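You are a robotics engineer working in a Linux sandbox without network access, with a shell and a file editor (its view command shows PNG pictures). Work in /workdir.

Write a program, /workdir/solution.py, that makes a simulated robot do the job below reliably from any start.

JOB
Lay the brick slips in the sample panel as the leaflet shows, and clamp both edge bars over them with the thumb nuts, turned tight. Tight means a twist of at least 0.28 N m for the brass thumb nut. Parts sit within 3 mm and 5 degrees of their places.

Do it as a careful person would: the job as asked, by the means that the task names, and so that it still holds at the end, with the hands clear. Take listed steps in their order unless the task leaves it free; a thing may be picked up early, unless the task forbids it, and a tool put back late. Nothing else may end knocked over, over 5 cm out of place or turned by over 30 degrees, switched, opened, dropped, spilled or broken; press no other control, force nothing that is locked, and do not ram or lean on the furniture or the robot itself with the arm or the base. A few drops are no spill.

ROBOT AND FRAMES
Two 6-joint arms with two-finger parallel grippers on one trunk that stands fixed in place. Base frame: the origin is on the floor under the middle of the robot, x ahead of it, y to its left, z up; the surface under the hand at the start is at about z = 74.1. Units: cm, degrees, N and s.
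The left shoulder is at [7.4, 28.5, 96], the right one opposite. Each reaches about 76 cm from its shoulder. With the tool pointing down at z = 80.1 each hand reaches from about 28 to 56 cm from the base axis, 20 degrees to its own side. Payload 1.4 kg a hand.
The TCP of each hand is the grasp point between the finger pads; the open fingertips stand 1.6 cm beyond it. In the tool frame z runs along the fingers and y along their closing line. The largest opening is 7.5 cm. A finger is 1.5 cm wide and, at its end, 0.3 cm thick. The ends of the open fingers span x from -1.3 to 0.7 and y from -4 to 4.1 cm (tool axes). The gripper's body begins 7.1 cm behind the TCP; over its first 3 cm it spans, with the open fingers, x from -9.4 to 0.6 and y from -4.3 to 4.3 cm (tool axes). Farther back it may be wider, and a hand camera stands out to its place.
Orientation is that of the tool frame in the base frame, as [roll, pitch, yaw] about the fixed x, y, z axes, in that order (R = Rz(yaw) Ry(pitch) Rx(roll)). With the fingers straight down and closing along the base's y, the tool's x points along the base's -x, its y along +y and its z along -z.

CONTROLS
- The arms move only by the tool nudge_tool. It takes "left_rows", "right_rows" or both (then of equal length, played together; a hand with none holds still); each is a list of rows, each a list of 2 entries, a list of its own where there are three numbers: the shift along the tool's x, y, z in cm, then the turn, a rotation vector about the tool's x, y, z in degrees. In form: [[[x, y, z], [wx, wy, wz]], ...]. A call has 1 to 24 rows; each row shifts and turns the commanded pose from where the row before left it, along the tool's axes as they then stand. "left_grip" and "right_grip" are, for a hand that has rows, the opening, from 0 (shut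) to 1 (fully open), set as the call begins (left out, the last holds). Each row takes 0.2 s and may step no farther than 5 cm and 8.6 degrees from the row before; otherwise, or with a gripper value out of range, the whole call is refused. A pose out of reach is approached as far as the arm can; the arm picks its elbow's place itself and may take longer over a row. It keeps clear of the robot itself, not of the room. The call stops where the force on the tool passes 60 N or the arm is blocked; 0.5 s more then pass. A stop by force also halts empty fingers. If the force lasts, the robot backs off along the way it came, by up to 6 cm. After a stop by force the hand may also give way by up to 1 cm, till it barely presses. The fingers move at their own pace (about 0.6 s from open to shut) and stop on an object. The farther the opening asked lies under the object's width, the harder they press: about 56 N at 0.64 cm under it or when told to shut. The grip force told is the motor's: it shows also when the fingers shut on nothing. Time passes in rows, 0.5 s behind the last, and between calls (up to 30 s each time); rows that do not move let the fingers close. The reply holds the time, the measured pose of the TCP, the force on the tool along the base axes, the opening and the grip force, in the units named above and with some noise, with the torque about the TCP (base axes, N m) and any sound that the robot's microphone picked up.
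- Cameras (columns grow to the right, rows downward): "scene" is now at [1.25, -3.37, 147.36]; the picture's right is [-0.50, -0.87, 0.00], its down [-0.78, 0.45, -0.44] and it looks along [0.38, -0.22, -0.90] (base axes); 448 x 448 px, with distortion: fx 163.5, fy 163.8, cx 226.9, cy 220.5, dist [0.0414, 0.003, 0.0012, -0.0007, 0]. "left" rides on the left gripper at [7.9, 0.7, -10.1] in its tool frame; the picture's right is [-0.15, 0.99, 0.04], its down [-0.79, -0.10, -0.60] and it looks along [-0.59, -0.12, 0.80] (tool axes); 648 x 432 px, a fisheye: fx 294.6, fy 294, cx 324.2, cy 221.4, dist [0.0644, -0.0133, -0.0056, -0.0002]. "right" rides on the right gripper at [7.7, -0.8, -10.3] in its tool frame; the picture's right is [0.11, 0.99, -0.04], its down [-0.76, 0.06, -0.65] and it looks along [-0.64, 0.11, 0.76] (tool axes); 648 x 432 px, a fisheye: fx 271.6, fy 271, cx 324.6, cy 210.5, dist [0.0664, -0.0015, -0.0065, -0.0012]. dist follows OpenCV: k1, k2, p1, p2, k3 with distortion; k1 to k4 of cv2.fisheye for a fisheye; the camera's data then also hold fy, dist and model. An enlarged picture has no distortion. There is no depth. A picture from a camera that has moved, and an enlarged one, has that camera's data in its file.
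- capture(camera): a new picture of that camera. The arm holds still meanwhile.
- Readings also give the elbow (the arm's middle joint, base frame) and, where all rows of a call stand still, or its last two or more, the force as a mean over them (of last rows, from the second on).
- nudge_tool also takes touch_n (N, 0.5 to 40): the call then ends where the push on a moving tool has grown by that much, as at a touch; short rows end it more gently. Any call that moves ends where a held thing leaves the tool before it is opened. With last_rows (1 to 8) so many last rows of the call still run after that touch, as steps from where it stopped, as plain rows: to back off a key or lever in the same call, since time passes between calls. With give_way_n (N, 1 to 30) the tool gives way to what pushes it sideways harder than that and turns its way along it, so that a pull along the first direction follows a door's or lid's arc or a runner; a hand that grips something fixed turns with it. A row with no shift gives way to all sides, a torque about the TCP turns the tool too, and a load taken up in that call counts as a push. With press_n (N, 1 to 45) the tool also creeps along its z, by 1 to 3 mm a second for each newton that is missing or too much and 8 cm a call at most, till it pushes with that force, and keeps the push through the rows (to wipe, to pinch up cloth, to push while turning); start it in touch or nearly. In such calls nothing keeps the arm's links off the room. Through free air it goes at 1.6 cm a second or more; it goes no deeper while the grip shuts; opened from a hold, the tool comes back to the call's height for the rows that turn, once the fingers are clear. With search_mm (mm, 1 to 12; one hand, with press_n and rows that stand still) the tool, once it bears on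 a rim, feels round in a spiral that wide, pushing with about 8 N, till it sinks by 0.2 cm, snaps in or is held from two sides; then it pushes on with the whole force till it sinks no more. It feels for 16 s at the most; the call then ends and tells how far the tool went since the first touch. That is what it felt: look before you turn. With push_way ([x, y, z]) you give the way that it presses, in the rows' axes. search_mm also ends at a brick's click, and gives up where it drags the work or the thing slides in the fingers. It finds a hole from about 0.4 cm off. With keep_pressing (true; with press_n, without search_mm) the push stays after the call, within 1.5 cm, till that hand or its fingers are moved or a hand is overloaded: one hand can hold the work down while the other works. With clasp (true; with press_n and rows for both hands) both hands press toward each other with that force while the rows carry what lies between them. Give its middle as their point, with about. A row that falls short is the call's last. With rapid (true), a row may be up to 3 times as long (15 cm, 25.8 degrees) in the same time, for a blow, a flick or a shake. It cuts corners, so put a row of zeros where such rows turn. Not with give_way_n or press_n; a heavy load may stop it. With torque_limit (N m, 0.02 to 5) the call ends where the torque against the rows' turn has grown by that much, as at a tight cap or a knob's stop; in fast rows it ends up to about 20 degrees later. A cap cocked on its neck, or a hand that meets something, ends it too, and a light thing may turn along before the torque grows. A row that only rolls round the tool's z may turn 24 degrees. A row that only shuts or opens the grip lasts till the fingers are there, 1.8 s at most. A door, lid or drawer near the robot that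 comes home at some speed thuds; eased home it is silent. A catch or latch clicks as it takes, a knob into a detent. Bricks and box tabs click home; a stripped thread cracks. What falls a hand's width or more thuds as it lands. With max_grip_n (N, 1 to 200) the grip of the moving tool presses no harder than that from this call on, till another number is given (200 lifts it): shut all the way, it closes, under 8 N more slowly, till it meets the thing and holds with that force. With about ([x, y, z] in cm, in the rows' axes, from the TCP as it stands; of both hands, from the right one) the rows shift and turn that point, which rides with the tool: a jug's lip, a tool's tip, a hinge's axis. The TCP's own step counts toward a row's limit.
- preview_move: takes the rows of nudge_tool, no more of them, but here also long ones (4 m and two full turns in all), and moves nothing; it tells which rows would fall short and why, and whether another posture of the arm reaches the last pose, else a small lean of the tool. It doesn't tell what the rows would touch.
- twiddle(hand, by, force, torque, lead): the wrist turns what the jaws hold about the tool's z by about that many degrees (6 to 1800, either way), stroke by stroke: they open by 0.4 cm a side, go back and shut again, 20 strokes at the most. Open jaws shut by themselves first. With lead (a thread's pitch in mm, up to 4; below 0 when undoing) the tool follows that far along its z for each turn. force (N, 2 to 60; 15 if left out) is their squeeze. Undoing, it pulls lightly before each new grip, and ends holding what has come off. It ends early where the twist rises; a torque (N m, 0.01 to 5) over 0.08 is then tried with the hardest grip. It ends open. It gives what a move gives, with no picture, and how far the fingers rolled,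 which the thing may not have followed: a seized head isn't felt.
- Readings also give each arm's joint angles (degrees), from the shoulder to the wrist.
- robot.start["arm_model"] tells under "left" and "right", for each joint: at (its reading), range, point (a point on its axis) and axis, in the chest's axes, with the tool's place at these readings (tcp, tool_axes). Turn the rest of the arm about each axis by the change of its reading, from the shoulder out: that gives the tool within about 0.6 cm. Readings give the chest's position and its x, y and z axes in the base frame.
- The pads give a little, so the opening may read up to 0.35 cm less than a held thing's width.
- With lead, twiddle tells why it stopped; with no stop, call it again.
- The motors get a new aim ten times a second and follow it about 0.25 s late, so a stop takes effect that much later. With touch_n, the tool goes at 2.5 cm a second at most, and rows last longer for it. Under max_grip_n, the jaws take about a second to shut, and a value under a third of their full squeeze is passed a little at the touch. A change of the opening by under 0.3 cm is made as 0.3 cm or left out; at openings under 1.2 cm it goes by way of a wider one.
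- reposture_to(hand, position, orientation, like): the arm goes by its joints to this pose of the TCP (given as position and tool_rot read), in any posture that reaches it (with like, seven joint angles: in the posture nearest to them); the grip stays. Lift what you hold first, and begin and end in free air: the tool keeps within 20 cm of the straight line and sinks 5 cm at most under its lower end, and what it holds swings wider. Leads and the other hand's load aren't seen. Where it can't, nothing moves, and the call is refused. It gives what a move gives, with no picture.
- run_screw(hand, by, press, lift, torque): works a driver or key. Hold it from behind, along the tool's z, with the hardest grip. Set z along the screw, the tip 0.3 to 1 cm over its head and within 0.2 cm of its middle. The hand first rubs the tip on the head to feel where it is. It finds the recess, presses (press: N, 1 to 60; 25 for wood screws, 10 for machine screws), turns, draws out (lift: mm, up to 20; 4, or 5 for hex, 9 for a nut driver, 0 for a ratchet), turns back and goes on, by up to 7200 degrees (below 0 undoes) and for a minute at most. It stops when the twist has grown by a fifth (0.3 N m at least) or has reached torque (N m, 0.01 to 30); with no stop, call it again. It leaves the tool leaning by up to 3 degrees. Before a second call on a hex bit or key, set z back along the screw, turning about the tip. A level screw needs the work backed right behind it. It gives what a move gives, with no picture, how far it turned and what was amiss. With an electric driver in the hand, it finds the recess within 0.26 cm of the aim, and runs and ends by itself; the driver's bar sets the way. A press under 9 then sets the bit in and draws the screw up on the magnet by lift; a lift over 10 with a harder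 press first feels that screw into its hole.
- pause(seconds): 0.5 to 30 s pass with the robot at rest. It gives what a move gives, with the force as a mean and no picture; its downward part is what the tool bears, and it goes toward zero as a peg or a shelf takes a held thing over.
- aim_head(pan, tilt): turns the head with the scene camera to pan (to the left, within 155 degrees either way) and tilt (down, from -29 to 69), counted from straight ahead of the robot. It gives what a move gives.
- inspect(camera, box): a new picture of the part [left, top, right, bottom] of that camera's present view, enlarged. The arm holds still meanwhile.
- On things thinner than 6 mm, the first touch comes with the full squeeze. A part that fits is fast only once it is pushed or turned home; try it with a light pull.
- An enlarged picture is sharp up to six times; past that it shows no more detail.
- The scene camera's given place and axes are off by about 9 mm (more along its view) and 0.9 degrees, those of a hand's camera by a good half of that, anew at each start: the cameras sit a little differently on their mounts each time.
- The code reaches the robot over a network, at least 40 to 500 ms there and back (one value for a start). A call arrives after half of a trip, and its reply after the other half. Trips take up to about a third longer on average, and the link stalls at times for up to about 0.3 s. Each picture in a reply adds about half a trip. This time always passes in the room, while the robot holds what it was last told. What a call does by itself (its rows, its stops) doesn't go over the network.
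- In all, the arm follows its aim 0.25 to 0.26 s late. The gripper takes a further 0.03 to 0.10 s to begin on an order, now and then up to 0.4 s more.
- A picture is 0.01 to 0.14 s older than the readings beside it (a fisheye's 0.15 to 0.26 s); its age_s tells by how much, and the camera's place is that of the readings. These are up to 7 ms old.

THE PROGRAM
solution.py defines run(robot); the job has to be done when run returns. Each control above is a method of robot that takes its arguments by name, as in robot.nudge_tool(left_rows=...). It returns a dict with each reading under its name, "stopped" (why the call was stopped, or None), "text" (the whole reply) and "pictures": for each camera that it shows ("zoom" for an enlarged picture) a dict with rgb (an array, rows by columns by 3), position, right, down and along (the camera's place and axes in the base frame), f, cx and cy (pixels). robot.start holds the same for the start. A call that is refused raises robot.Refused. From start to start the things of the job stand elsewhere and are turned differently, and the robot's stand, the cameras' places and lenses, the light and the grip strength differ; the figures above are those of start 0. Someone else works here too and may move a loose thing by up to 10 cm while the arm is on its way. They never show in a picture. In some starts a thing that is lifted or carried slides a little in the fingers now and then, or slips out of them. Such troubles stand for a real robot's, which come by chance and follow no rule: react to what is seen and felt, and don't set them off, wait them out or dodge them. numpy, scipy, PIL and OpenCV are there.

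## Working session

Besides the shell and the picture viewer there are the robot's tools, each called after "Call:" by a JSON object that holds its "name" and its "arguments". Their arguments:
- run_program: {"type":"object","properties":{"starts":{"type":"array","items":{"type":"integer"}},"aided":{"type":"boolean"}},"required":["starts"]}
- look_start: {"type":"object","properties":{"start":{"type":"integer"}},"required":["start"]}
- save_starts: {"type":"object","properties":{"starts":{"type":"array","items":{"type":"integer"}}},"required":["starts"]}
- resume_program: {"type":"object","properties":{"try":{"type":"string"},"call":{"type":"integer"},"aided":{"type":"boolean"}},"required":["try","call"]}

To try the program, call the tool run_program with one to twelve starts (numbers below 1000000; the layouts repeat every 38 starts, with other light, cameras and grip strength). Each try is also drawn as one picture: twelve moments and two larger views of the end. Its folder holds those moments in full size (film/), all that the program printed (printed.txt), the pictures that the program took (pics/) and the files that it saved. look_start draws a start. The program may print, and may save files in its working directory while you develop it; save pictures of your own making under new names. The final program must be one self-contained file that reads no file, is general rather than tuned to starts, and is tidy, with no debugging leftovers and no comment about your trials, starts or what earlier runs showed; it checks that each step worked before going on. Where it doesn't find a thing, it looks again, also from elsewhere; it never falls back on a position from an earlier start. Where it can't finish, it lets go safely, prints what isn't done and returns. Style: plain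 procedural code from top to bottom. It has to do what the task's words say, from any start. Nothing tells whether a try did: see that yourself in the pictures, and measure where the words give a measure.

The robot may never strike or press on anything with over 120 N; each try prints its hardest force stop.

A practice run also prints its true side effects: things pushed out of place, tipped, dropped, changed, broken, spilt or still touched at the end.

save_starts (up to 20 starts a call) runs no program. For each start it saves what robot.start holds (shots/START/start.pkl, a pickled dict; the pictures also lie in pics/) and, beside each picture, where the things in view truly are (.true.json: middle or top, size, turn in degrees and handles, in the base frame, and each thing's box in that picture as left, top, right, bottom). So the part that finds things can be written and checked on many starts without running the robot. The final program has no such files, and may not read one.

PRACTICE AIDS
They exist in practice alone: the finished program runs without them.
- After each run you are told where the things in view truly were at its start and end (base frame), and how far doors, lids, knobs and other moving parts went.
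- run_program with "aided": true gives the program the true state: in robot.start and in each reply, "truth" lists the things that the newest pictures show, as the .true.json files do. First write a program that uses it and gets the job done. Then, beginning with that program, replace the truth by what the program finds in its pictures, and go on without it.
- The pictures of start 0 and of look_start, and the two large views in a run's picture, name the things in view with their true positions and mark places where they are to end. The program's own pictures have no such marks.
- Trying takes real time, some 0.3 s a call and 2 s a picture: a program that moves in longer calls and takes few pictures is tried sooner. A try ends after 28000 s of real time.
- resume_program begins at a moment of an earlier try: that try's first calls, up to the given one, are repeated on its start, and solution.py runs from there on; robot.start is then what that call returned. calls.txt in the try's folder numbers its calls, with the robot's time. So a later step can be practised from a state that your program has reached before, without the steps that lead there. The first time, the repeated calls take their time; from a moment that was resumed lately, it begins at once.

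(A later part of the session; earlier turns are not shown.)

```bash
cd /workdir && ls && wc -l src/*.py dev/*.py exp/*.py tools/*.py && cat src/a_geom.py src/b_vision.py
```

```text
dev
exp
layouts.txt
pics
runs
shots
solution.py
src
start0
tools
  186 src/a_geom.py
  231 src/b_vision.py
  259 src/d_plan.py
  182 src/e_arm.py
  155 src/f_skills.py
   68 dev/hooks.py
   41 exp/base.py
   36 exp/e1.py
   44 exp/e2.py
   45 exp/e3.py
   39 exp/e4.py
   20 exp/x0.py
   46 exp/x1.py
   43 exp/x2.py
   23 exp/x3.py
   19 exp/x4.py
   10 tools/fits.py
   13 tools/mont.py
   20 tools/simplan.py
    7 tools/truth.py
   18 tools/v0.py
  123 tools/v1.py
 1628 total
"""Lays the brick slips in the sample panel and clamps the edge bars with the thumb nuts.

The head camera finds the panel and the parts. Each arm is then calibrated on the panel with its
own camera, which also guides every grip and every placing and checks the result.
Units are cm and degrees; a pose is a 4 x 4 matrix. A part's own frame lies in the middle of its
underside, with x along its length.
"""
import cv2
import numpy as np
from scipy.optimize import least_squares
from scipy.spatial.transform import Rotation

# The kit at scale 1. Its true scale is measured.
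SIZE = {"yellow slip": (19.4, 5.7, 1.5), "red slip": (19.4, 5.7, 1.5), "half slip": (9.2, 5.7, 1.5),
        "edge bar": (20.0, 3.8, 1.0), "thumb nut": (2.6, 2.6, 1.5),
        "panel": (45.2, 20.8, 1.86), "rail": (2.32, 20.8, 2.6)}
RAIL_X, STUD_X, STUD_TOP, POCKET_RIM, POCKET_PLAY = 21.46, 21.2, 4.4, 1.6, 0.14
# The leaflet's steps in their order: part, place on the panel, turn.
SEATS = ([("yellow slip", (x, 0, 1.1), 0) for x in (-10.2, 10.2)]
         + [("red slip", (0, y, 1.1), 0) for y in (-6.7, 6.7)]
         + [("half slip", (x, y, 1.1), 0) for x in (-15.3, 15.3) for y in (-6.7, 6.7)]
         + [("edge bar", (x, 0, 2.6), 90) for x in (-STUD_X, STUD_X)]
         + [("thumb nut", (x, 0, 3.6), 0) for x in (-STUD_X, STUD_X)])

# The robot.
SIDE = {"left": 1, "right": -1}
JOINT_RANGE = np.array([[-148, 173], [-88, 118], [2, 175], [-88, 88], [2, 178], [-118, 118]])
WRIST_TO_TCP = np.array([4.4, 0, 16.63])
FINGERTIP = np.array([0, 0, 1.6])
FULL_OPENING = 7.5
BASE_PLAY = 0.16
DOWN = np.diag([-1.0, 1.0, -1.0, 1.0])

# What is known of the room and of each arm; run() fills both.
world = {}
arms = {}


class Trouble(Exception):
    """A step did not work."""


# ---------------------------------------------------------------- geometry

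def pose(place=(0, 0, 0), turn=(0, 0, 0)):
    """Poses from places and rotation vectors."""
    place, turn = np.broadcast_arrays(np.asarray(place, float), np.asarray(turn, float))
    T = np.zeros(place.shape[:-1] + (4, 4))
    T[..., :3, :3] = Rotation.from_rotvec(np.radians(turn.reshape(-1, 3))).as_matrix().reshape(place.shape + (3,))
    T[..., :3, 3] = place
    T[..., 3, 3] = 1
    return T


def xyz(x=0, y=0, z=0):
    return np.stack(np.broadcast_arrays(x, y, z), -1).astype(float)


def inv(T):
    return np.linalg.inv(T)


def length(v):
    return np.linalg.norm(v, axis=-1)


def apply(T, points):
    """Points carried by one pose, or by each of many."""
    return np.asarray(points, float) @ np.swapaxes(T[..., :3, :3], -1, -2) + (T[..., None, :3, 3] if T.ndim > 2 else T[:3, 3])


def turn_of(T):
    return Rotation.from_matrix(T[..., :3, :3].reshape(-1, 3, 3)).as_rotvec(degrees=True).reshape(T.shape[:-2] + (3,))


def heading(T):
    return np.degrees(np.arctan2(T[..., 1, 0], T[..., 0, 0]))


def slant(T):
    return np.degrees(np.arccos(np.minimum(np.abs(T[..., 2, 2]), 1)))


def gap(A, B):
    """The shift and the turn that lead from A to B, along the outer axes."""
    return np.concatenate([B[..., :3, 3] - A[..., :3, 3], turn_of(B @ inv(A))], -1)


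def stepped(T, step):
    """T after a shift and a turn as gap() gives them."""
    return pose(T[..., :3, 3] + step[..., :3], step[..., 3:]) @ pose(-T[..., :3, 3]) @ T


def raised(T, by):
    return pose(xyz(z=by)) @ T


def size_of(kind):
    return np.array(SIZE[kind]) * world["scale"]


def corners(kind, margin=0.0):
    """The corners of a part's box: four below, then four on top."""
    x, y, z = size_of(kind) * [0.5, 0.5, 1] + [margin, margin, 0]
    return np.array([(a * x, b * y, c * z) for c in (0, 1) for a, b in ((-1, -1), (1, -1), (1, 1), (-1, 1))])


def seat_pose(seat):
    """A seat in the panel's frame."""
    _, place, turn = SEATS[seat]
    return pose(np.array(place) * world["scale"], (0, 0, turn))


def table_height():
    return world["panel"][2, 3]


# ---------------------------------------------------------------- the arm's kinematics

def shoulder(hand):
    return np.array([6.0, 30.0 * SIDE[hand], 96.0])


def link_poses(hand, joints):
    """The poses of the six joints and, last, of the tool."""
    side = SIDE[hand]
    links = ((shoulder(hand), (0, 0, -side)), ((2, 0, 0), (0, 1, 0)), ((0, 0, 26.4), (0, 1, 0)),
             ((-6, 0, 24.5), (0, 1, 0)), ((0, 0, 7.4), (-side, 0, 0)), ((0, 0, 0), (0, 0, -side)))
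    angles = joints - [0, 0, 0, 0, 90, 0]
    chain = [np.eye(4)]
    for i, (offset, axis) in enumerate(links):
        chain.append(chain[-1] @ pose(offset, angles[..., i, None] * axis))
    return chain[1:] + [chain[-1] @ pose(WRIST_TO_TCP)]


def joints_for(hand, T):
    """Joint angles for tool poses, and how much stretch the arm has to spare there."""
    side, R = SIDE[hand], T[..., :3, :3]
    wrist = T[..., :3, 3] - R @ WRIST_TO_TCP - shoulder(hand)
    swing = np.arctan2(wrist[..., 1], wrist[..., 0])
    cos, sin = np.cos(swing), np.sin(swing)
    across = R[..., 1, :] * cos[..., None] - R[..., 0, :] * sin[..., None]
    pitch = np.arctan2(R[..., 0, 2] * cos + R[..., 1, 2] * sin, R[..., 2, 2]) % (2 * np.pi)
    out, up = length(wrist[..., :2]) - 2 - 7.4 * np.sin(pitch), wrist[..., 2] - 7.4 * np.cos(pitch)
    span, upper, fore = np.hypot(out, up), 26.4, np.hypot(24.5, 6)
    bend = np.arccos(np.clip((span ** 2 - upper ** 2 - fore ** 2) / (2 * upper * fore), -1, 1))
    lean = np.arctan2(out, up) - np.arctan2(fore * np.sin(bend), upper + fore * np.cos(bend))
    elbow = bend + np.arctan2(6, 24.5)
    angles = [-side * swing, lean, elbow, pitch - lean - elbow,
              np.pi / 2 + side * np.arcsin(np.clip(across[..., 2], -1, 1)),
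              -side * np.arctan2(across[..., 0], across[..., 1])]
    return np.degrees(np.stack(angles, -1)), upper + fore - span


# An arm's errors: six joint zeros, the sag of three joints, the place and tilt of its foot, and
# the place and tilt of its hand. This is how large each may be.
ERROR_SPREAD = np.array([2, 1, 1, 2, 2.5, 2.5, 0.6, 0.6, 1, 2, 2, 2, 0.6, 0.8, 0.4, 0.3, 0.4, 0.6, 0.6])


def joint_errors(errors, joints):
    upper, fore, wrist = np.moveaxis(np.radians(np.cumsum(joints[..., 1:4], -1)), -1, 0)
    levers = np.stack([26.4 * np.sin(upper), 24.5 * np.sin(fore) - 6 * np.cos(fore), 12 * np.sin(wrist)], -1)
    total = errors[:6] + np.zeros_like(joints)
    total[..., 1:4] += errors[6:9] * np.cumsum(levers[..., ::-1], -1)[..., ::-1] / 30
    return total


def end_errors(hand, errors):
    foot = pose(shoulder(hand) + errors[9:12], xyz(*errors[12:14])) @ pose(-shoulder(hand))
    return foot, pose(errors[14:17], xyz(*errors[17:19]))


def true_pose(hand, errors, joints):
    """Where the fingers are when the joints read so."""
    foot, tool = end_errors(hand, errors)
    return foot @ link_poses(hand, joints + joint_errors(errors, joints))[-1] @ tool


def readings_for(hand, T):
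    """What the joints have to read for the fingers to be at T, and the stretch to spare."""
    errors = arms[hand]["errors"]
    foot, tool = end_errors(hand, errors)
    joints, spare = joints_for(hand, inv(foot) @ T @ inv(tool))
    return joints - joint_errors(errors, joints - joint_errors(errors, joints)), spare


# ---------------------------------------------------------------- pictures

# How the picture is expected to change across an edge, outward, in the channels of channels().
ANY, DARKER, LIGHTER, COLDER = (0, 0, 0), (-1, 0, 0), (1, 0, 0), (0, -1, -0.5)


def channels(rgb):
    """Log brightness, red against blue, and red against green."""
    log = np.log(cv2.GaussianBlur(rgb.astype(np.float32), (0, 0), 0.7) + 30)
    return np.dstack([log @ np.float32([0.3, 0.55, 0.15]), log[..., 0] - log[..., 2], 1.5 * (log[..., 0] - log[..., 1])])


def prepared(picture):
    """A picture with its camera's stated pose, its channels and a mask of the usable pixels."""
    camera = pose(picture["position"])
    camera[:3, :3] = Rotation.from_matrix(np.transpose([picture["right"], picture["down"], picture["along"]])).as_matrix()
    return dict(picture, camera=camera, channels=channels(picture["rgb"]), usable=np.ones(picture["rgb"].shape[:2], np.uint8))


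def project(picture, points):
    """The pixels at which points of the room are seen."""
    x, y, z = np.moveaxis(apply(inv(picture["camera"]), points), -1, 0)
    if picture.get("model") == "fisheye":
        radius = np.hypot(x, y) + 1e-9
        angle = np.minimum(np.arctan2(radius, z), 1.45)
        gain = angle * np.polyval([*picture["dist"][3::-1], 1], angle ** 2) / radius
    else:
        gain = 1 / np.maximum(z, 1e-3)
    return np.stack([picture["cx"] + picture["f"] * gain * x, picture["cy"] + picture.get("fy", picture["f"]) * gain * y], -1)


def sample(image, pixels):
    """An image's values at a two-dimensional array of pixels; zero outside."""
    return cv2.remap(image, pixels.astype(np.float32), None, cv2.INTER_LINEAR)


def blot(picture, points, margin):
    """Takes what a convex body hides out of the usable pixels."""
    hull = cv2.convexHull(np.int32(np.round(np.clip(project(picture, points), -3000, 3000))))
    cv2.fillConvexPoly(picture["usable"], hull, 0)
    cv2.polylines(picture["usable"], [hull], True, 0, 2 * margin + 1)


# ---------------------------------------------------------------- edge models
# A model is an array with a row for each edge point: its place, the edge's direction, the outward
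# direction, the change expected across it, and the group (0 or 1) that it is scored in.

def line(start, end, outward, change, group, spacing=0.6):
    start, end = np.array(start, float), np.array(end, float)
    count = max(1, round(length(end - start) / spacing))
    share = (np.arange(count)[:, None] + 0.5) / count
    rest = np.r_[(end - start) / length(end - start), outward, change, group]
    return np.c_[start + share * (end - start), np.tile(rest, (count, 1))]


def circle(middle, radius, outward, change, group, count):
    angle = np.arange(count) * 2 * np.pi / count
    spoke = xyz(np.cos(angle), np.sin(angle))
    return np.c_[middle + radius * spoke, xyz(-np.sin(angle), np.cos(angle)), outward * spoke,
                 np.tile(np.r_[change, group], (count, 1))]


def box_edges(kind, eye, outline=ANY):
    """The top edges of a box. A side that faces the eye is darker than the top."""
    top, rows = corners(kind)[4:], []
    for i in range(4):
        start, end = top[i], top[(i + 1) % 4]
        outward = np.cross(end - start, (0, 0, 1)) / length(end - start)
        facing = (eye - start) @ outward / abs(eye[2] - start[2])
        rows.append(line(start, end, outward, DARKER if facing > 0.07 else outline, i % 2, 0.35 if i % 2 else 0.6))
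    return np.vstack(rows)


def nut_edges(eye):
    radius, _, height = size_of("thumb nut") * [0.5, 0.5, 1]
    rim = circle((0, 0, height), 0.96 * radius, 1, ANY, 0, 28)
    toward = xyz(*eye[:2]) / length(eye[:2])
    rows = [rim[rim[:, 6:9] @ toward < 0], circle((0, 0, height), 0.46 * world["scale"], -1, DARKER, 1, 14)]
    for way in (-1, 1):
        out = way * np.cross(toward, (0, 0, 1))
        rows.append(line(radius * out + (0, 0, 0.15), radius * out + (0, 0, height - 0.15), out, ANY, 0, 0.3))
    return np.vstack(rows)


def part_edges(kind, eye):
    if kind == "thumb nut":
        return nut_edges(eye)
    rows, scale = [box_edges(kind, eye)], world["scale"]
    if kind == "edge bar":
        rows += [circle(xyz(x, 0, 0.95) * scale, radius * scale, -1, DARKER, 1, 10)
                 for x, radius in ((-7, 0.39), (0, 0.49), (7, 0.39))]
    return np.vstack(rows)


def carried(edges, T):
    turned = [edges[:, i:i + 3] @ T[:3, :3].T for i in (3, 6)]
    return np.c_[apply(T, edges[:, :3]), turned[0], turned[1], edges[:, 9:]]


def unhidden(edges, eye, solids):
    """The edge points that none of the solids, given as (kind, pose), hides from the eye."""
    for kind, T in solids:
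        start, box = apply(inv(T), eye), corners(kind, 0.12)
        way = apply(inv(T), edges[:, :3]) - start + 1e-9
        low, high = (box[0] - start) / way, (box[6] + (0, 0, 0.1) - start) / way
        enter, leave = np.minimum(low, high).max(1), np.maximum(low, high).min(1)
        edges = edges[(enter > leave) | (enter > 1) | (leave < 0)]
    return edges


def panel_solids():
    """The rails and the parts that are in place, in the panel's frame."""
    rails = [("rail", pose((way * RAIL_X * world["scale"], 0, 0))) for way in (-1, 1)]
    return rails + [(SEATS[seat][0], T) for seat, T in world["seated"].items()]


def panel_edges(eye):
    """The edges of the panel as far as it is built."""
    scale, rows = world["scale"], []
    for seat, (kind, place, _) in enumerate(SEATS[:8]):
        rim = corners(kind, POCKET_PLAY * scale)[:4] + xyz(*place[:2], POCKET_RIM) * scale
        for i in range(4):
            start, end = rim[i], rim[(i + 1) % 4]
            inward = np.cross((0, 0, 1), end - start) / length(end - start)
            if seat not in world["seated"] and (eye - start) @ inward > -0.8 * (eye[2] - start[2]):
                rows.append(line(start, end, inward, DARKER, i % 2, 0.7 if i % 2 else 1.2))
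    border = box_edges("panel", eye)
    rows.append(border[border[:, 12] == 0][::2])
    solids = panel_solids()
    rows = [unhidden(np.vstack(rows), eye, solids)]
    for i, (kind, T) in enumerate(solids):
        if kind != "thumb nut":
            edges = carried(box_edges(kind, apply(inv(T), eye), COLDER if kind == "rail" else ANY), T)
            edges[:, 12] = np.abs(edges[:, 4]) > 0.7
            rows.append(unhidden(edges[::2] if kind == "rail" else edges, eye, solids[:i] + solids[i + 1:]))
    return np.vstack(rows)


def finger_edges(_eye):
    """The outline of the open fingers, in the tool's frame."""
    outer = [(0.7, 3.95, 0.98), (0.7, 4.11, 0.04), (0.7, 4.3, -1), (0.7, 4.6, -2.05), (0.7, 5.03, -3.09), (0.7, 5.48, -4.14)]
    inner = [(-0.88, 3.75, 0.8), (-1.9, 3.75, -0.4), (-2.51, 3.75, -1.4), (-3.08, 3.75, -2.4), (-3.82, 3.75, -3.4)]
    tip = [(0.33, 4.0, 1.62), (0.33, 4.08, 1.62)]
    rows = []
    for mirror in ((1, -1, 1), (1, 1, 1)):
        for points, outward, spacing in ((outer, (0, 1, 0), 0.3), (inner, (0, -1, 0), 0.4), (tip, (0, 0, 1), 0.02)):
            points = np.multiply(points, mirror)
            rows += [line(a, b, np.multiply(outward, mirror), LIGHTER, mirror[1] > 0, spacing) for a, b in zip(points, points[1:])]
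    return np.vstack(rows)


# ---------------------------------------------------------------- fitting a model to a picture

def edge_pixels(picture, T, edges, pivot):
    """Each edge point's pixel, its outward normal there, and how far along that normal it goes
    for each cm and degree that the model moves about the pivot."""
    pixels = project(picture, apply(T, edges[:, :3]))
    rate = np.stack([(project(picture, apply(T, edges[:, :3] + 1e-3 * axis)) - pixels) / 1e-3 for axis in np.eye(3)], -1)
    along = np.einsum("nij,nj->ni", rate, edges[:, 3:6])
    normal = along[:, ::-1] * [1, -1] / (length(along)[:, None] + 1e-9)
    normal *= np.sign(np.einsum("ni,nij,nj->n", normal, rate, edges[:, 6:9]))[:, None]
    shift = np.einsum("ni,nij->nj", normal, rate)
    return pixels, normal, np.c_[shift, np.radians(np.cross(edges[:, :3] - pivot, shift))]


def edges_near(picture, pixels, normal, change, reach):
    """Offsets and strengths of the strongest image edges along each normal, and where the
    search line is in view."""
    steps = np.arange(-reach - 2, reach + 3)
    track = pixels[:, None] + steps[:, None] * normal[:, None]
    beside = normal[:, None, ::-1] * [1.5, -1.5]
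    profile = sum(sample(picture["channels"], track + i * beside) for i in (-1, 0, 1))
    slope = (profile[:, 2:] - profile[:, :-2]) / 6
    agreement = (slope * change[:, None]).sum(2)
    size = np.where(change[:, :1] != 0, np.maximum(agreement, 0), length(slope) * np.where(agreement >= 0, 1, 0.2))
    usable = (sample(picture["usable"], track - beside) & sample(picture["usable"], track + beside)) > 0
    usable = usable[:, :-4] & usable[:, 4:]
    before, here, after = size[:, :-2], size[:, 1:-1], size[:, 2:]
    peak = (here > before) & (here >= after) & usable
    strength = peak * here ** 2 / (here ** 2 + 0.012 ** 2) * (0.6 + 0.4 * here / (here + 0.05))
    offset = np.where(peak, steps[2:-2] + 0.5 * (before - after) / np.minimum(before - 2 * here + after, -1e-9), 1e3)
    best = np.argsort(-strength, 1)[:, :6]
    return np.take_along_axis(offset, best, 1), np.take_along_axis(strength, best, 1), usable


def search_step(rate, offset, strength, so_far, width):
    """A narrowing random search for the move that lays the most model points on image edges."""
    random = np.random.default_rng(0)
    moves, step, spread = np.zeros((1, 6)), 1.2 * width, length(rate)
    grid = np.arange(-64, 65, dtype=np.float32)
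    while step * np.median(spread) > 1:
        moves = np.r_[moves, moves[random.integers(len(moves), size=1000)] + step * random.normal(size=(1000, 6))]
        slack = np.maximum(0.6 * step * spread, 2.4)[:, None, None]
        worth = (strength[:, None] * np.maximum(0, 1 - np.abs(grid[:, None] - offset[:, None]) / slack)).max(2)
        cell = np.clip(moves @ rate.T + 64.5, 0, 128).astype(int) + len(grid) * np.arange(len(rate))
        score = worth.ravel()[cell].mean(1) - 0.002 * ((moves + so_far) ** 2).sum(1)
        moves, step = moves[np.argsort(-score)[:30]], 0.55 * step
    return moves[0]


def fit(picture, guess, model, spread, pivot=(0, 0, 0)):
    """Lays an edge model on a picture. model(eye) gives its edges, and spread how far the guess
    may be off along and about its own axes. Gives the pose and a score from 0 to 1: the share of
    the edges in view that were found, in the worse of the two groups."""
    pivot, spread = np.array(pivot, float), np.array(spread, float)
    move, T = np.zeros(6), guess
    for width, slacks in ((1, (4, 3)), (0.3, (3, 2, 1.5)), (0.08, (2, 1.5)), (0, (1.5, 1, 1)), (0, (1, 1))):
        edges = model(apply(inv(T), picture["camera"][:3, 3]))
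        if len(edges) < 8:
            return guess, 0.0
        pixels, normal, rate = edge_pixels(picture, T, edges, pivot)
        rate = rate * spread
        reach = int(4 + width * min(56, 3 * np.percentile(length(rate), 90)))
        offset, strength, usable = edges_near(picture, pixels, normal, edges[:, 9:12], reach)
        keep = usable.any(1)
        if keep.sum() < 8:
            return guess, 0.0
        rate, offset, strength = rate[keep], offset[keep], strength[keep]
        step, rows = search_step(rate, offset, strength, move, width), np.arange(len(rate))
        for slack in slacks:
            miss = offset - (rate @ step)[:, None]
            nearest = (strength * np.exp(-0.5 * (miss / (slack + 0.5)) ** 2)).argmax(1)
            miss = miss[rows, nearest]
            weight = strength[rows, nearest] * np.exp(-0.5 * (miss / slack) ** 2)
            step = step + np.linalg.solve(rate.T @ (rate * weight[:, None]) + np.eye(6), rate.T @ (weight * miss) - move - step)
        move = move + step
        T = guess @ pose(pivot + (move * spread)[:3], (move * spread)[3:]) @ pose(-pivot)
    in_view, group = usable[keep, reach], edges[keep, 12]
    return T, min(weight[in_view & (group == i)].sum() / max((in_view & (group == i)).sum(), 6) for i in (0, 1))
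```

```bash
cd /workdir && cat src/d_plan.py src/e_arm.py
```

```text
# ---------------------------------------------------------------- free space

# Maps of the table have x along their rows and y along their columns.
MAP_CORNER, MAP_CELL, MAP_SHAPE = np.array([-10.0, -100.0]), 0.4, (280, 440)
# The robot's trunk, and the front, side and top of the zone that its controller keeps the arms out of.
TRUNK = np.array([(x, y, 92.0) for x in (-10, 13.5) for y in (-40.5, 40.5)])
TRUNK_ZONE = np.array([16.3, 43.2, 94.3])
TRAVEL_HEIGHT = 8.5


def map_points():
    return MAP_CORNER + MAP_CELL * np.moveaxis(np.indices(MAP_SHAPE), 0, -1)


def map_value(grid, points):
    cell = np.clip(np.round((points[..., :2] - MAP_CORNER) / MAP_CELL).astype(int), 0, np.array(MAP_SHAPE) - 1)
    return grid[cell[..., 0], cell[..., 1]]


def map_patch(points):
    """The cells under a convex body."""
    cells = np.int32(np.round((points[:, :2] - MAP_CORNER) / MAP_CELL))[:, ::-1]
    return cv2.fillConvexPoly(np.zeros(MAP_SHAPE, np.uint8), cv2.convexHull(np.ascontiguousarray(cells)), 1) > 0


def disc(radius):
    return cv2.getStructuringElement(cv2.MORPH_ELLIPSE, (2 * round(radius) + 1,) * 2)


def map_obstacles(without=None):
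    """Maps the height of everything over the table, as it is and with a margin round it."""
    bodies = [apply(part["pose"], corners(part["kind"])) for part in world["parts"] if part is not without]
    bodies += [apply(world["panel"] @ T, corners(kind)) for kind, T in panel_solids() + [("panel", np.eye(4))]]
    heights = world["clutter"].copy()
    for body in bodies + [TRUNK]:
        heights = np.maximum(heights, map_patch(body) * (body[:, 2].max() - table_height()))
    world["heights"], world["heights with margin"] = heights, cv2.dilate(heights, disc(1.6 / MAP_CELL))
    world["room"] = (cv2.distanceTransform(np.uint8(heights == 0), cv2.DIST_L2, 5) - 0.5) * MAP_CELL


def room_round(kind, T):
    """How far a part at each of these poses would be from the nearest other thing."""
    x, y, _ = corners(kind)[2]
    footprint = xyz(*np.meshgrid(np.linspace(-x, x, int(2 + 1.3 * x)), np.linspace(-y, y, int(2 + y)))).reshape(-1, 3)
    return map_value(world["room"], apply(T, footprint)).min(-1)


def finger_points(opening):
    outline = [(0.6, 0.3, 1.6), (-0.8, 0.3, 1.5), (-2.0, 0.2, -0.3), (0.7, 0.5, 0), (-3.9, 0.3, -3.4), (0.7, 2.0, -4.7)]
    return np.array([(x, way * (y + opening / 2), z) for way in (-1, 1) for x, y, z in outline])


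def body_points(hand, T, joints, opening):
    """The outermost points of the camera (four), the gripper and the wrist's motors, for each hand pose."""
    gripper = [(x, way * y, z) for x in (-9.4, -4.4, 0.6) for way in (-1, 1) for y, z in ((opening / 2 + 2.55, -5), (4.3, -7.3))]
    camera = [arms[hand]["mount"][:3, 3] + (x, y, z) for x, z in ((0.9, 0.7), (2.4, -1.2)) for y in (-1.2, 1.2)]
    motors = [(-11, y, z) for y, z in ((0, 3), (0, -3), (3, 0), (-3, 0))] + [(x, y, z) for x, z in ((-5, 0), (-4, -8), (4, -8), (4, 2)) for y in (-4, 4)]
    wrist = pose(apply(T, [-WRIST_TO_TCP])[:, 0], xyz(z=-SIDE[hand] * joints[:, 0])) @ pose(turn=xyz(y=joints[:, 1:4].sum(1)))
    return np.concatenate([apply(T, camera + gripper), apply(wrist, motors)], 1)


def strain(hand, T, opening=FULL_OPENING):
    """How awkward each hand pose is: infinite where it is out of reach or would touch something."""
    joints, spare = readings_for(hand, T)
    leeway = np.minimum(joints - JOINT_RANGE[:, 0], JOINT_RANGE[:, 1] - joints).min(-1)
    fine = (spare > 0.25) & (leeway > 2)
    cost = np.full(spare.shape, np.inf)
    T, joints, spare, leeway = T[fine], joints[fine], spare[fine], leeway[fine]
    fingers, body = apply(T, finger_points(opening)), body_points(hand, T, joints, opening)
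    finger_room = (fingers[..., 2] - map_value(world["heights"], fingers)).min(-1) - table_height()
    body_room = (body[..., 2] - map_value(world["heights with margin"], body)).min(-1) - table_height()
    near, trunk_room = T[:, 0, 3] < 36, np.full(len(T), 9.0)
    as_read = body_points(hand, link_poses(hand, joints[near])[-1], joints[near], opening)[:, 4:]
    as_read[..., 1] = np.abs(as_read[..., 1])
    trunk_room[near] = (as_read - TRUNK_ZONE).max(-1).min(-1)
    awkward = (4 * np.exp(-spare) + 3 * np.exp(-leeway / 6) + np.maximum(spare - 30, 0) / 4
               + 6 * np.exp(-np.abs(body_room) / 1.2) + 6 * np.exp(-np.abs(trunk_room) / 0.6))
    cost[fine] = np.where((finger_room > -0.25) & (body_room > 0.8) & (trunk_room > 0.3), awkward, np.inf)
    return cost


def tip_pose(place, yaw=0, tilt=0, roll=0):
    """The hand with its fingertips at a place, pointing ahead along yaw by tilt from straight down."""
    return pose(place, xyz(z=yaw)) @ pose(turn=-xyz(y=tilt)) @ pose(turn=xyz(z=roll)) @ DOWN @ pose(-FINGERTIP)


def to_polar(hand, T):
    """A hand pose as seen from the shoulder: bearing, radius, height and turn from straight down."""
    tip = apply(T, FINGERTIP) - shoulder(hand)
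    bearing = np.degrees(np.arctan2(tip[1], tip[0]))
    return np.r_[bearing, length(tip[:2]), tip[2], turn_of(pose(turn=(0, 0, -bearing)) @ T @ DOWN)]


def from_polar(hand, polar):
    swing = pose(shoulder(hand), xyz(z=polar[..., 0]))
    return swing @ pose(xyz(polar[..., 1], 0, polar[..., 2]), polar[..., 3:]) @ DOWN @ pose(-FINGERTIP)


def lifted(T):
    """A hand pose raised to the height for travel."""
    tip_height = (T @ np.r_[FINGERTIP, 1])[..., 2] - table_height()
    return raised(T, np.maximum(TRAVEL_HEIGHT - tip_height, 0))


def sweep(hand, stops):
    """Closely spaced hand poses through stops given in polar form."""
    legs = []
    for start, end in zip(stops, stops[1:]):
        count = int(1 + length((end - start) / [3.5, 3, 2, 7, 7, 7]))
        legs.append(start + (end - start) * np.arange(1, count + 1)[:, None] / count)
    return from_polar(hand, np.vstack(legs))


def route(hand, start, goal, opening):
    """A free way from one hand pose to another: up, round the shoulder, and down."""
    first, last = to_polar(hand, lifted(start)), to_polar(hand, lifted(goal))
    detours = [[]]
    for rise in (0, 6):
        for radius in (48, 40, 32, 25):
            for upright in (1, 0):
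                detours.append([np.r_[end[0], radius, max(first[2], last[2]) + rise, end[3:] * upright] for end in (first, last)])
    costs = []
    for detour in detours:
        strains = strain(hand, sweep(hand, [first] + detour + [last]), opening)
        tight_start = np.isfinite(strains).argmax()
        costs.append(100 * tight_start + (strains[tight_start:] + 1).sum())
    if min(costs) > 1000:
        raise Trouble("there is no free way for the arm")
    return sweep(hand, [to_polar(hand, start), first] + detours[np.argmin(costs)] + [last, to_polar(hand, goal)])


# ---------------------------------------------------------------- choosing grips

# How far the fingertips go below a part's top, and where along it they may hold it. A long slip
# is held toward the end nearer the hand's camera, so that this end stays in view.
GRIP_DEPTH = {"yellow slip": 0.9, "red slip": 0.9, "half slip": 0.85, "edge bar": 0.75, "thumb nut": 1.15}
GRIP_PLACES = {"yellow slip": (3.2, 4.5), "red slip": (3.2, 4.5), "half slip": (0.5, -1.5, 2.5),
               "edge bar": (0.5, -1.5, 2.5), "thumb nut": (0,)}


def grips_for(kind):
    """Hand poses in a part's frame, and how poor a grip each is."""
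    turns = np.arange(0, 360, 15) if kind == "thumb nut" else (0, 180)
    turn, tilt, place = (a.ravel() for a in np.meshgrid(turns, (-20, -10, 0, 10, 18, 25, 31, 36), GRIP_PLACES[kind]))
    tip = xyz(-place, 0, SIZE[kind][2] - GRIP_DEPTH[kind]) * world["scale"] + xyz(z=0.5 * np.abs(np.sin(np.radians(tilt))))
    return pose(turn=xyz(z=turn)) @ tip_pose(tip, 0, tilt), (tilt / 20) ** 2 + 0.5 * np.abs(place - GRIP_PLACES[kind][0])


def same_looks(kind):
    """The turns that leave a part as it was."""
    return pose(turn=xyz(z=np.arange(0, 360, 15 if kind == "thumb nut" else 180)))


def opening_for(kind):
    return min(size_of(kind)[1] + 1.5, FULL_OPENING)


def grip_strain(hand, T, opening):
    """The strain of going down to hand poses from the height for travel."""
    cost = strain(hand, T, opening)
    cost[cost < np.inf] += 0.5 * strain(hand, lifted(T[cost < np.inf]), opening)
    return cost


def seat_strain(hand, kind, seats, grips):
    """For each grip: the least strain of seating the part with it, and the seat and pose for that."""
    choices = [(seat, seat_pose(seat) @ turn) for seat in seats for turn in same_looks(kind)]
    hands = raised(world["panel"] @ np.array([T for _, T in choices])[:, None] @ grips, 1.0)
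    costs = grip_strain(hand, hands, size_of(kind)[1])
    if kind == "thumb nut":
        for swing in (-25, 25):
            costs += strain(hand, hands @ pose(turn=(0, 0, swing)), size_of(kind)[1])
        costs[:, slant(grips) > 1] = np.inf
    # Each arm takes the seats on its own side first.
    costs += np.array([[-0.15 * SIDE[hand] * (world["panel"][:3, :3] @ T[:3, 3])[1]] for _, T in choices])
    return costs.min(0), [choices[i] for i in costs.argmin(0)]


def free_spots(kind):
    """Poses on the bare table where a part can be put down for a new grip."""
    turns = (0,) if kind == "thumb nut" else np.arange(0, 360, 30)
    x, y, turn = (a.ravel() for a in np.meshgrid(np.arange(20, 62, 3), np.arange(-66, 45, 3), turns))
    spots = pose(xyz(x, y, table_height()), xyz(z=turn))
    return spots[(room_round(kind, spots) > 1.8) & map_value(world["table"], apply(spots, corners(kind))).all(1)]


def plan_move(part, seats, random):
    """The best next move for a part, straight to a seat or to a spot from which it can be seated:
    (cost, hand, grip, seat or None, pose there). random adds variety after failures."""
    kind = part["kind"]
    map_obstacles(part)
    grips, poor = grips_for(kind)
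    take, put, plans = {}, {}, []
    for hand in SIDE:
        take[hand] = poor + grip_strain(hand, part["pose"] @ grips, opening_for(kind)) + random(len(grips)) + random(1)
        put[hand], where = seat_strain(hand, kind, seats, grips)
        best = np.argmin(take[hand] + put[hand] + poor)
        plans.append(((take[hand] + put[hand] + poor)[best], hand, grips[best], *where[best]))
    spots = free_spots(kind)
    if min(plan[0] for plan in plans) > 6 and len(spots) and np.isfinite(list(take.values())).any():
        there = {hand: grip_strain(hand, spots[:, None] @ grips, opening_for(kind)) for hand in SIDE}
        onward = np.min([(there[hand] + 2 * poor + put[hand]).min(1) for hand in SIDE], 0)
        by_second_spot = [(there[hand] + poor + (there[hand] + onward[:, None]).min(0)).min(1) + 6 for hand in SIDE]
        onward = np.min([onward] + by_second_spot, 0) + 0.03 * length(spots[:, :3, 3] - part["pose"][:3, 3])
        for hand in SIDE:
            total = take[hand] + there[hand] + onward[:, None] + 6
            spot, best = np.unravel_index(total.argmin(), total.shape)
            plans.append((total[spot, best], hand, grips[best], None, spots[spot]))
    return min(plans, key=lambda plan: plan[0])


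def plan_slide(part, random):
    """The first stroke of sliding a part, under the shut fingers, to where it can be gripped:
    (cost, hand, the hand's pose in the part's frame, shift)."""
    kind, start = part["kind"], part["pose"]
    map_obstacles(part)

    def strokes(step, lengths):
        angle, far = np.meshgrid(np.radians(np.arange(0, 360, step)), lengths)
        return xyz(far * np.cos(angle), far * np.sin(angle)).reshape(-1, 3)

    def tightness(before, shifts):
        way = pose(before[:, None] + shifts[:, None] * np.linspace(0.1, 1, 10)[:, None]) @ start
        room = room_round(kind, way)
        free = (room.min(1) > min(0.5, room_round(kind, start) - 0.1)) & (room[:, -1] > 0.5)
        on_table = way[:, -1, 0, 3] > min(start[0, 3] - 0.1, 22)
        return np.where(free & on_table, length(shifts) * (0.15 + 0.5 * np.exp(-room).mean(1)), np.inf)

    first, second = strokes(6, (1.5, 3, 5, 8, 11, 15, 19, 23, 28)), strokes(45, (0, 3, 6, 10))[7:]
    cost = tightness(0 * first, first)
    first, cost = np.repeat(first[cost < np.inf], len(second), 0), np.repeat(cost[cost < np.inf], len(second))
    second = np.resize(second, first.shape)
    cost = cost + tightness(first, second) + 0.7 * second.any(1) + random(len(cost))
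    first, second, cost = first[cost < np.inf], second[cost < np.inf], cost[cost < np.inf]
    ends, index = np.unique(np.round((first + second) / [1, 2, 1]) * [1, 2, 1], axis=0, return_inverse=True)
    grips, poor = grips_for(kind)
    there = (pose(ends) @ start)[:, None] @ grips[poor < 2]
    cost += np.min([(grip_strain(hand, there, opening_for(kind) + 1) + poor[poor < 2]).min(1) for hand in SIDE], 0)[index]

    plans = [(np.inf, None, None, None)]
    tilt, roll = (a.ravel() for a in np.meshgrid((-30, -15, 0, 15, 30, 42, 50, 58, 64), np.arange(-105, 106, 15)))
    for _ in range(30):
        if not np.isfinite(cost).any():
            break
        best = cost.argmin()
        shift = first[best] * min(1, 12 / length(first[best]))
        # The fingertips press a little ahead of the middle, so that the part trails straight.
        ahead = np.clip(apply(inv(start), start[:3, 3] + 9 * shift), -0.11 * size_of(kind), 0.11 * size_of(kind))
        spot = apply(start, (ahead[0] * abs(start[:3, 0] @ shift) / length(shift), 0, size_of(kind)[2]))
        for hand in SIDE:
            bearing = to_polar(hand, tip_pose(spot))[0]
            presses = np.vstack([tip_pose(spot, yaw, tilt, roll) for yaw in (bearing, 0)])
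            total = sum(grip_strain(hand, pose(share * shift) @ presses, 0) for share in (0, 0.5, 1)) / 3
            total += np.tile((tilt / 40) ** 2 + (roll / 120) ** 2, 2) + random(len(total))
            plans.append((total.min() + cost[best], hand, inv(start) @ presses[total.argmin()], shift))
        cost[length(first - first[best]) < 0.1 * length(first[best])] = np.inf
    return min(plans, key=lambda plan: plan[0])


# ---------------------------------------------------------------- moving an arm

def note(hand, reply):
    """Keeps an arm's readings. The first joint has play, so it trails its motor."""
    arm, read = arms[hand], pose(reply[hand + "_position"])
    read[:3, :3] = Rotation.from_euler("xyz", reply[hand + "_tool_rot"], degrees=True).as_matrix()
    joints = joints_for(hand, read)[0]
    swung = joints[0] - arm.get("joints", joints)[0]
    arm.update(read=read, joints=joints, opening=reply[hand + "_opening"],
               play=np.clip(arm.get("play", 0) - swung, -BASE_PLAY, BASE_PLAY))


def joints_now(hand):
    return arms[hand]["joints"] + [arms[hand]["play"], 0, 0, 0, 0, 0]


def hand_pose(hand):
    return true_pose(hand, arms[hand]["errors"], joints_now(hand))


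def send(robot, hand, aims, opening=None, **options):
    """Leads the commanded pose through the aims. Tells whether it got through without a stop."""
    arm, rows = arms[hand], []
    for aim in aims:
        step = inv(arm["aim"]) @ aim
        turn = turn_of(step)
        count = int(1 + max(length(step[:3, 3]) / 4.5, length(turn) / 8))
        rows += [[(step[:3, 3] / count @ pose(turn=turn * i / count)[:3, :3]).tolist(), (turn / count).tolist()] for i in range(count)]
        arm["aim"] = aim
    if opening is not None:
        options[hand + "_grip"] = float(min(opening / FULL_OPENING, 1))
    for first in range(0, len(rows), 24):
        reply = robot.nudge_tool(**{hand + "_rows": rows[first:first + 24]}, **options)
        note(hand, reply)
        if reply["stopped"]:
            arm["aim"] = arm["read"]
            return False
    return True


def set_opening(robot, hand, opening, **options):
    send(robot, hand, [arms[hand]["aim"]] * 6, opening, **options)


def move(robot, hand, goal, **options):
    """Moves the hand straight by what lies between it and the goal."""
    step = gap(hand_pose(hand), goal)
    count = int(1 + length(step[:3]) / 1.5)
    return send(robot, hand, [stepped(arms[hand]["aim"], step * (i + 1) / count) for i in range(count)], **options)


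def is_within(miss, across, height, turn):
    return length(miss[:2]) < across and abs(miss[2]) < height and length(miss[3:]) < turn


def lead_of(hand):
    """How far the commanded pose lies from the one that is read."""
    return gap(arms[hand]["read"], arms[hand]["aim"])


def settle(robot, hand, goal, across, height, turn, tries=8):
    """Works the hand onto the goal against the joints' friction. The command gains only so much
    lead on the hand, which bounds the push on anything in the way."""
    first = lead_of(hand)
    bound = np.maximum([0.9, 0.9, 1.2, 3, 3, 3], np.abs(gap(hand_pose(hand), goal)))
    for _ in range(tries):
        miss = gap(hand_pose(hand), goal)
        if is_within(miss, across, height, turn):
            return True
        miss[2] *= abs(miss[2]) > height
        send(robot, hand, [stepped(arms[hand]["read"], np.clip(lead_of(hand) + miss, first - bound, first + bound))])
    return is_within(gap(hand_pose(hand), goal), across, height, turn)


def travel(robot, hand, goal, opening=None):
    """Takes the hand to the goal over everything on the table."""
    arm = arms[hand]
    way = route(hand, hand_pose(hand), goal, arm["opening"] if opening is None else opening)
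    arm["aim"] = stepped(arm["read"], 0.7 * lead_of(hand))
    through = send(robot, hand, link_poses(hand, readings_for(hand, way)[0])[-1], opening)
    if not through or not settle(robot, hand, goal, 0.9, 0.9, 3, 4):
        raise Trouble("the arm did not arrive")


def park(robot, hand):
    """Swings the arm aside, clear of the other arm and of the head camera's view."""
    rest = from_polar(hand, np.array([100 * SIDE[hand], 26, 0, 0, 0, 0]))
    if length(gap(hand_pose(hand), rest)[:3]) > 5:
        travel(robot, hand, rest)


# ---------------------------------------------------------------- the hand cameras

def look(robot, hand):
    """A picture by the hand's camera, with the hand itself and the lens's rim masked."""
    picture, T = prepared(robot.capture(camera=hand)["pictures"][hand]), hand_pose(hand)
    picture["camera"] = T @ arms[hand]["mount"]
    rows, columns = np.indices(picture["usable"].shape)
    picture["usable"][np.hypot(columns - picture["cx"], rows - picture["cy"]) > 1.08 * picture["f"]] = 0
    for finger in finger_points(arms[hand]["opening"]).reshape(2, -1, 3):
        finger = np.vstack([finger, finger[-2:] + [(-2.5, 0, -4), (0, 0.5, -2.4)]])
        face = finger * [1, 0, 1] + xyz(y=np.sign(finger[0, 1]) * arms[hand]["opening"] / 2)
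        blot(picture, apply(T, np.vstack([finger, face])), 4)
    for y in np.arange(-12, 12, 2):
        blot(picture, apply(T, [(0.7, y + dy, z) for dy in (0, 2) for z in (-6.8, -11)]), 4)
    return picture


def find_mount(robot, hand):
    """Measures where the camera sits on the hand, from the outline of the open fingers."""
    picture = prepared(robot.capture(camera=hand)["pictures"][hand])
    picture["camera"] = inv(arms[hand]["read"]) @ picture["camera"]
    fingers, score = fit(picture, np.eye(4), finger_edges, (0.7, 0.6, 0.7, 0.06, 0.06, 0.3))
    return score, inv(fingers) @ picture["camera"]


def calibration_views(hand):
    """Varied hand poses from which the camera sees much of the panel."""
    side, views = SIDE[hand], []
    for along, across, height, yaw, tilt in ((8, -2, 17, -20, 0), (12, 2, 10, -75, 0), (-4, -3, 9, -85, 20), (-6, -4, 10, -10, 10),
                                             (13, -3, 9, 35, -10), (11, 3, 9, 0, 30), (4, -5, 9, -120, -5), (15, -4, 7, -30, 0)):
        middle = world["panel"][:3, 3] + (across, side * along, height)
        toward = (shoulder(hand) - middle) * [1, 1, 0]
        choices = tip_pose(middle + np.arange(0, 14, 2)[:, None] * toward / length(toward), side * yaw, tilt)
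        views += list(choices[strain(hand, choices) < 2][:1])
    return views


def solve_errors(sights):
    """The arms' errors and the kit's scale that best explain the hand poses seen on the panel."""
    def split(unknowns):
        return dict(zip(SIDE, unknowns[1:].reshape(2, -1) * ERROR_SPREAD)), world["scale"] + 0.03 * unknowns[0]

    def misses(unknowns):
        (errors, scale), rows = split(unknowns), []
        for hand in SIDE:
            own = [sight for sight in sights if sight["hand"] == hand]
            if own:
                cameras = np.array([sight["camera"] for sight in own])
                cameras[:, :3, 3] *= scale / world["scale"]
                expected = true_pose(hand, errors[hand], np.array([sight["joints"] for sight in own]))
                rows.append(gap(expected, world["panel"] @ cameras @ inv(arms[hand]["mount"])) / np.repeat([0.08, 0.15], 3))
        return np.vstack(rows)

    while True:
        unknowns = least_squares(lambda u: np.r_[misses(u).ravel(), u], np.zeros(1 + 2 * len(ERROR_SPREAD)), max_nfev=8).x
        worst = length(misses(unknowns))
        if worst.max() < 6 or len(sights) < 6:
            return split(unknowns)
        sights = [sight for sight, miss in zip(sights, worst) if miss < worst.max()]


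def calibrate(robot):
    """Shows the panel to each hand camera from several sides, and works out where the fingers
    truly are for given readings, and how large the kit is."""
    sights = []
    map_obstacles()
    for hand in SIDE:
        best = 0
        for view in calibration_views(hand):
            travel(robot, hand, view, FULL_OPENING)
            if best < 0.72:
                score, mount = find_mount(robot, hand)
                if score > best:
                    best, arms[hand]["mount"] = score, mount
            sights.append({"hand": hand, "joints": joints_now(hand), "picture": look(robot, hand)})
        park(robot, hand)
    for shift, turn in ((1.2, 2.5), (0.4, 0.8), (0.15, 0.4)):
        for sight in sights:
            hand, picture = sight["hand"], sight["picture"]
            T = true_pose(hand, arms[hand]["errors"], sight["joints"])
            picture["camera"] = T @ arms[hand]["mount"]
            panel, sight["score"] = fit(picture, world["panel"], panel_edges, [shift] * 3 + [turn] * 3, apply(inv(world["panel"]), T[:3, 3]))
            sight["camera"] = inv(panel) @ picture["camera"]
        good = [sight for sight in sights if sight["score"] > 0.35]
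        if any(sum(sight["hand"] == hand for sight in good) < 2 for hand in SIDE):
            raise Trouble("a hand camera does not find the panel")
        errors, world["scale"] = solve_errors(good)
        for hand in SIDE:
            arms[hand]["errors"] = errors[hand]
```

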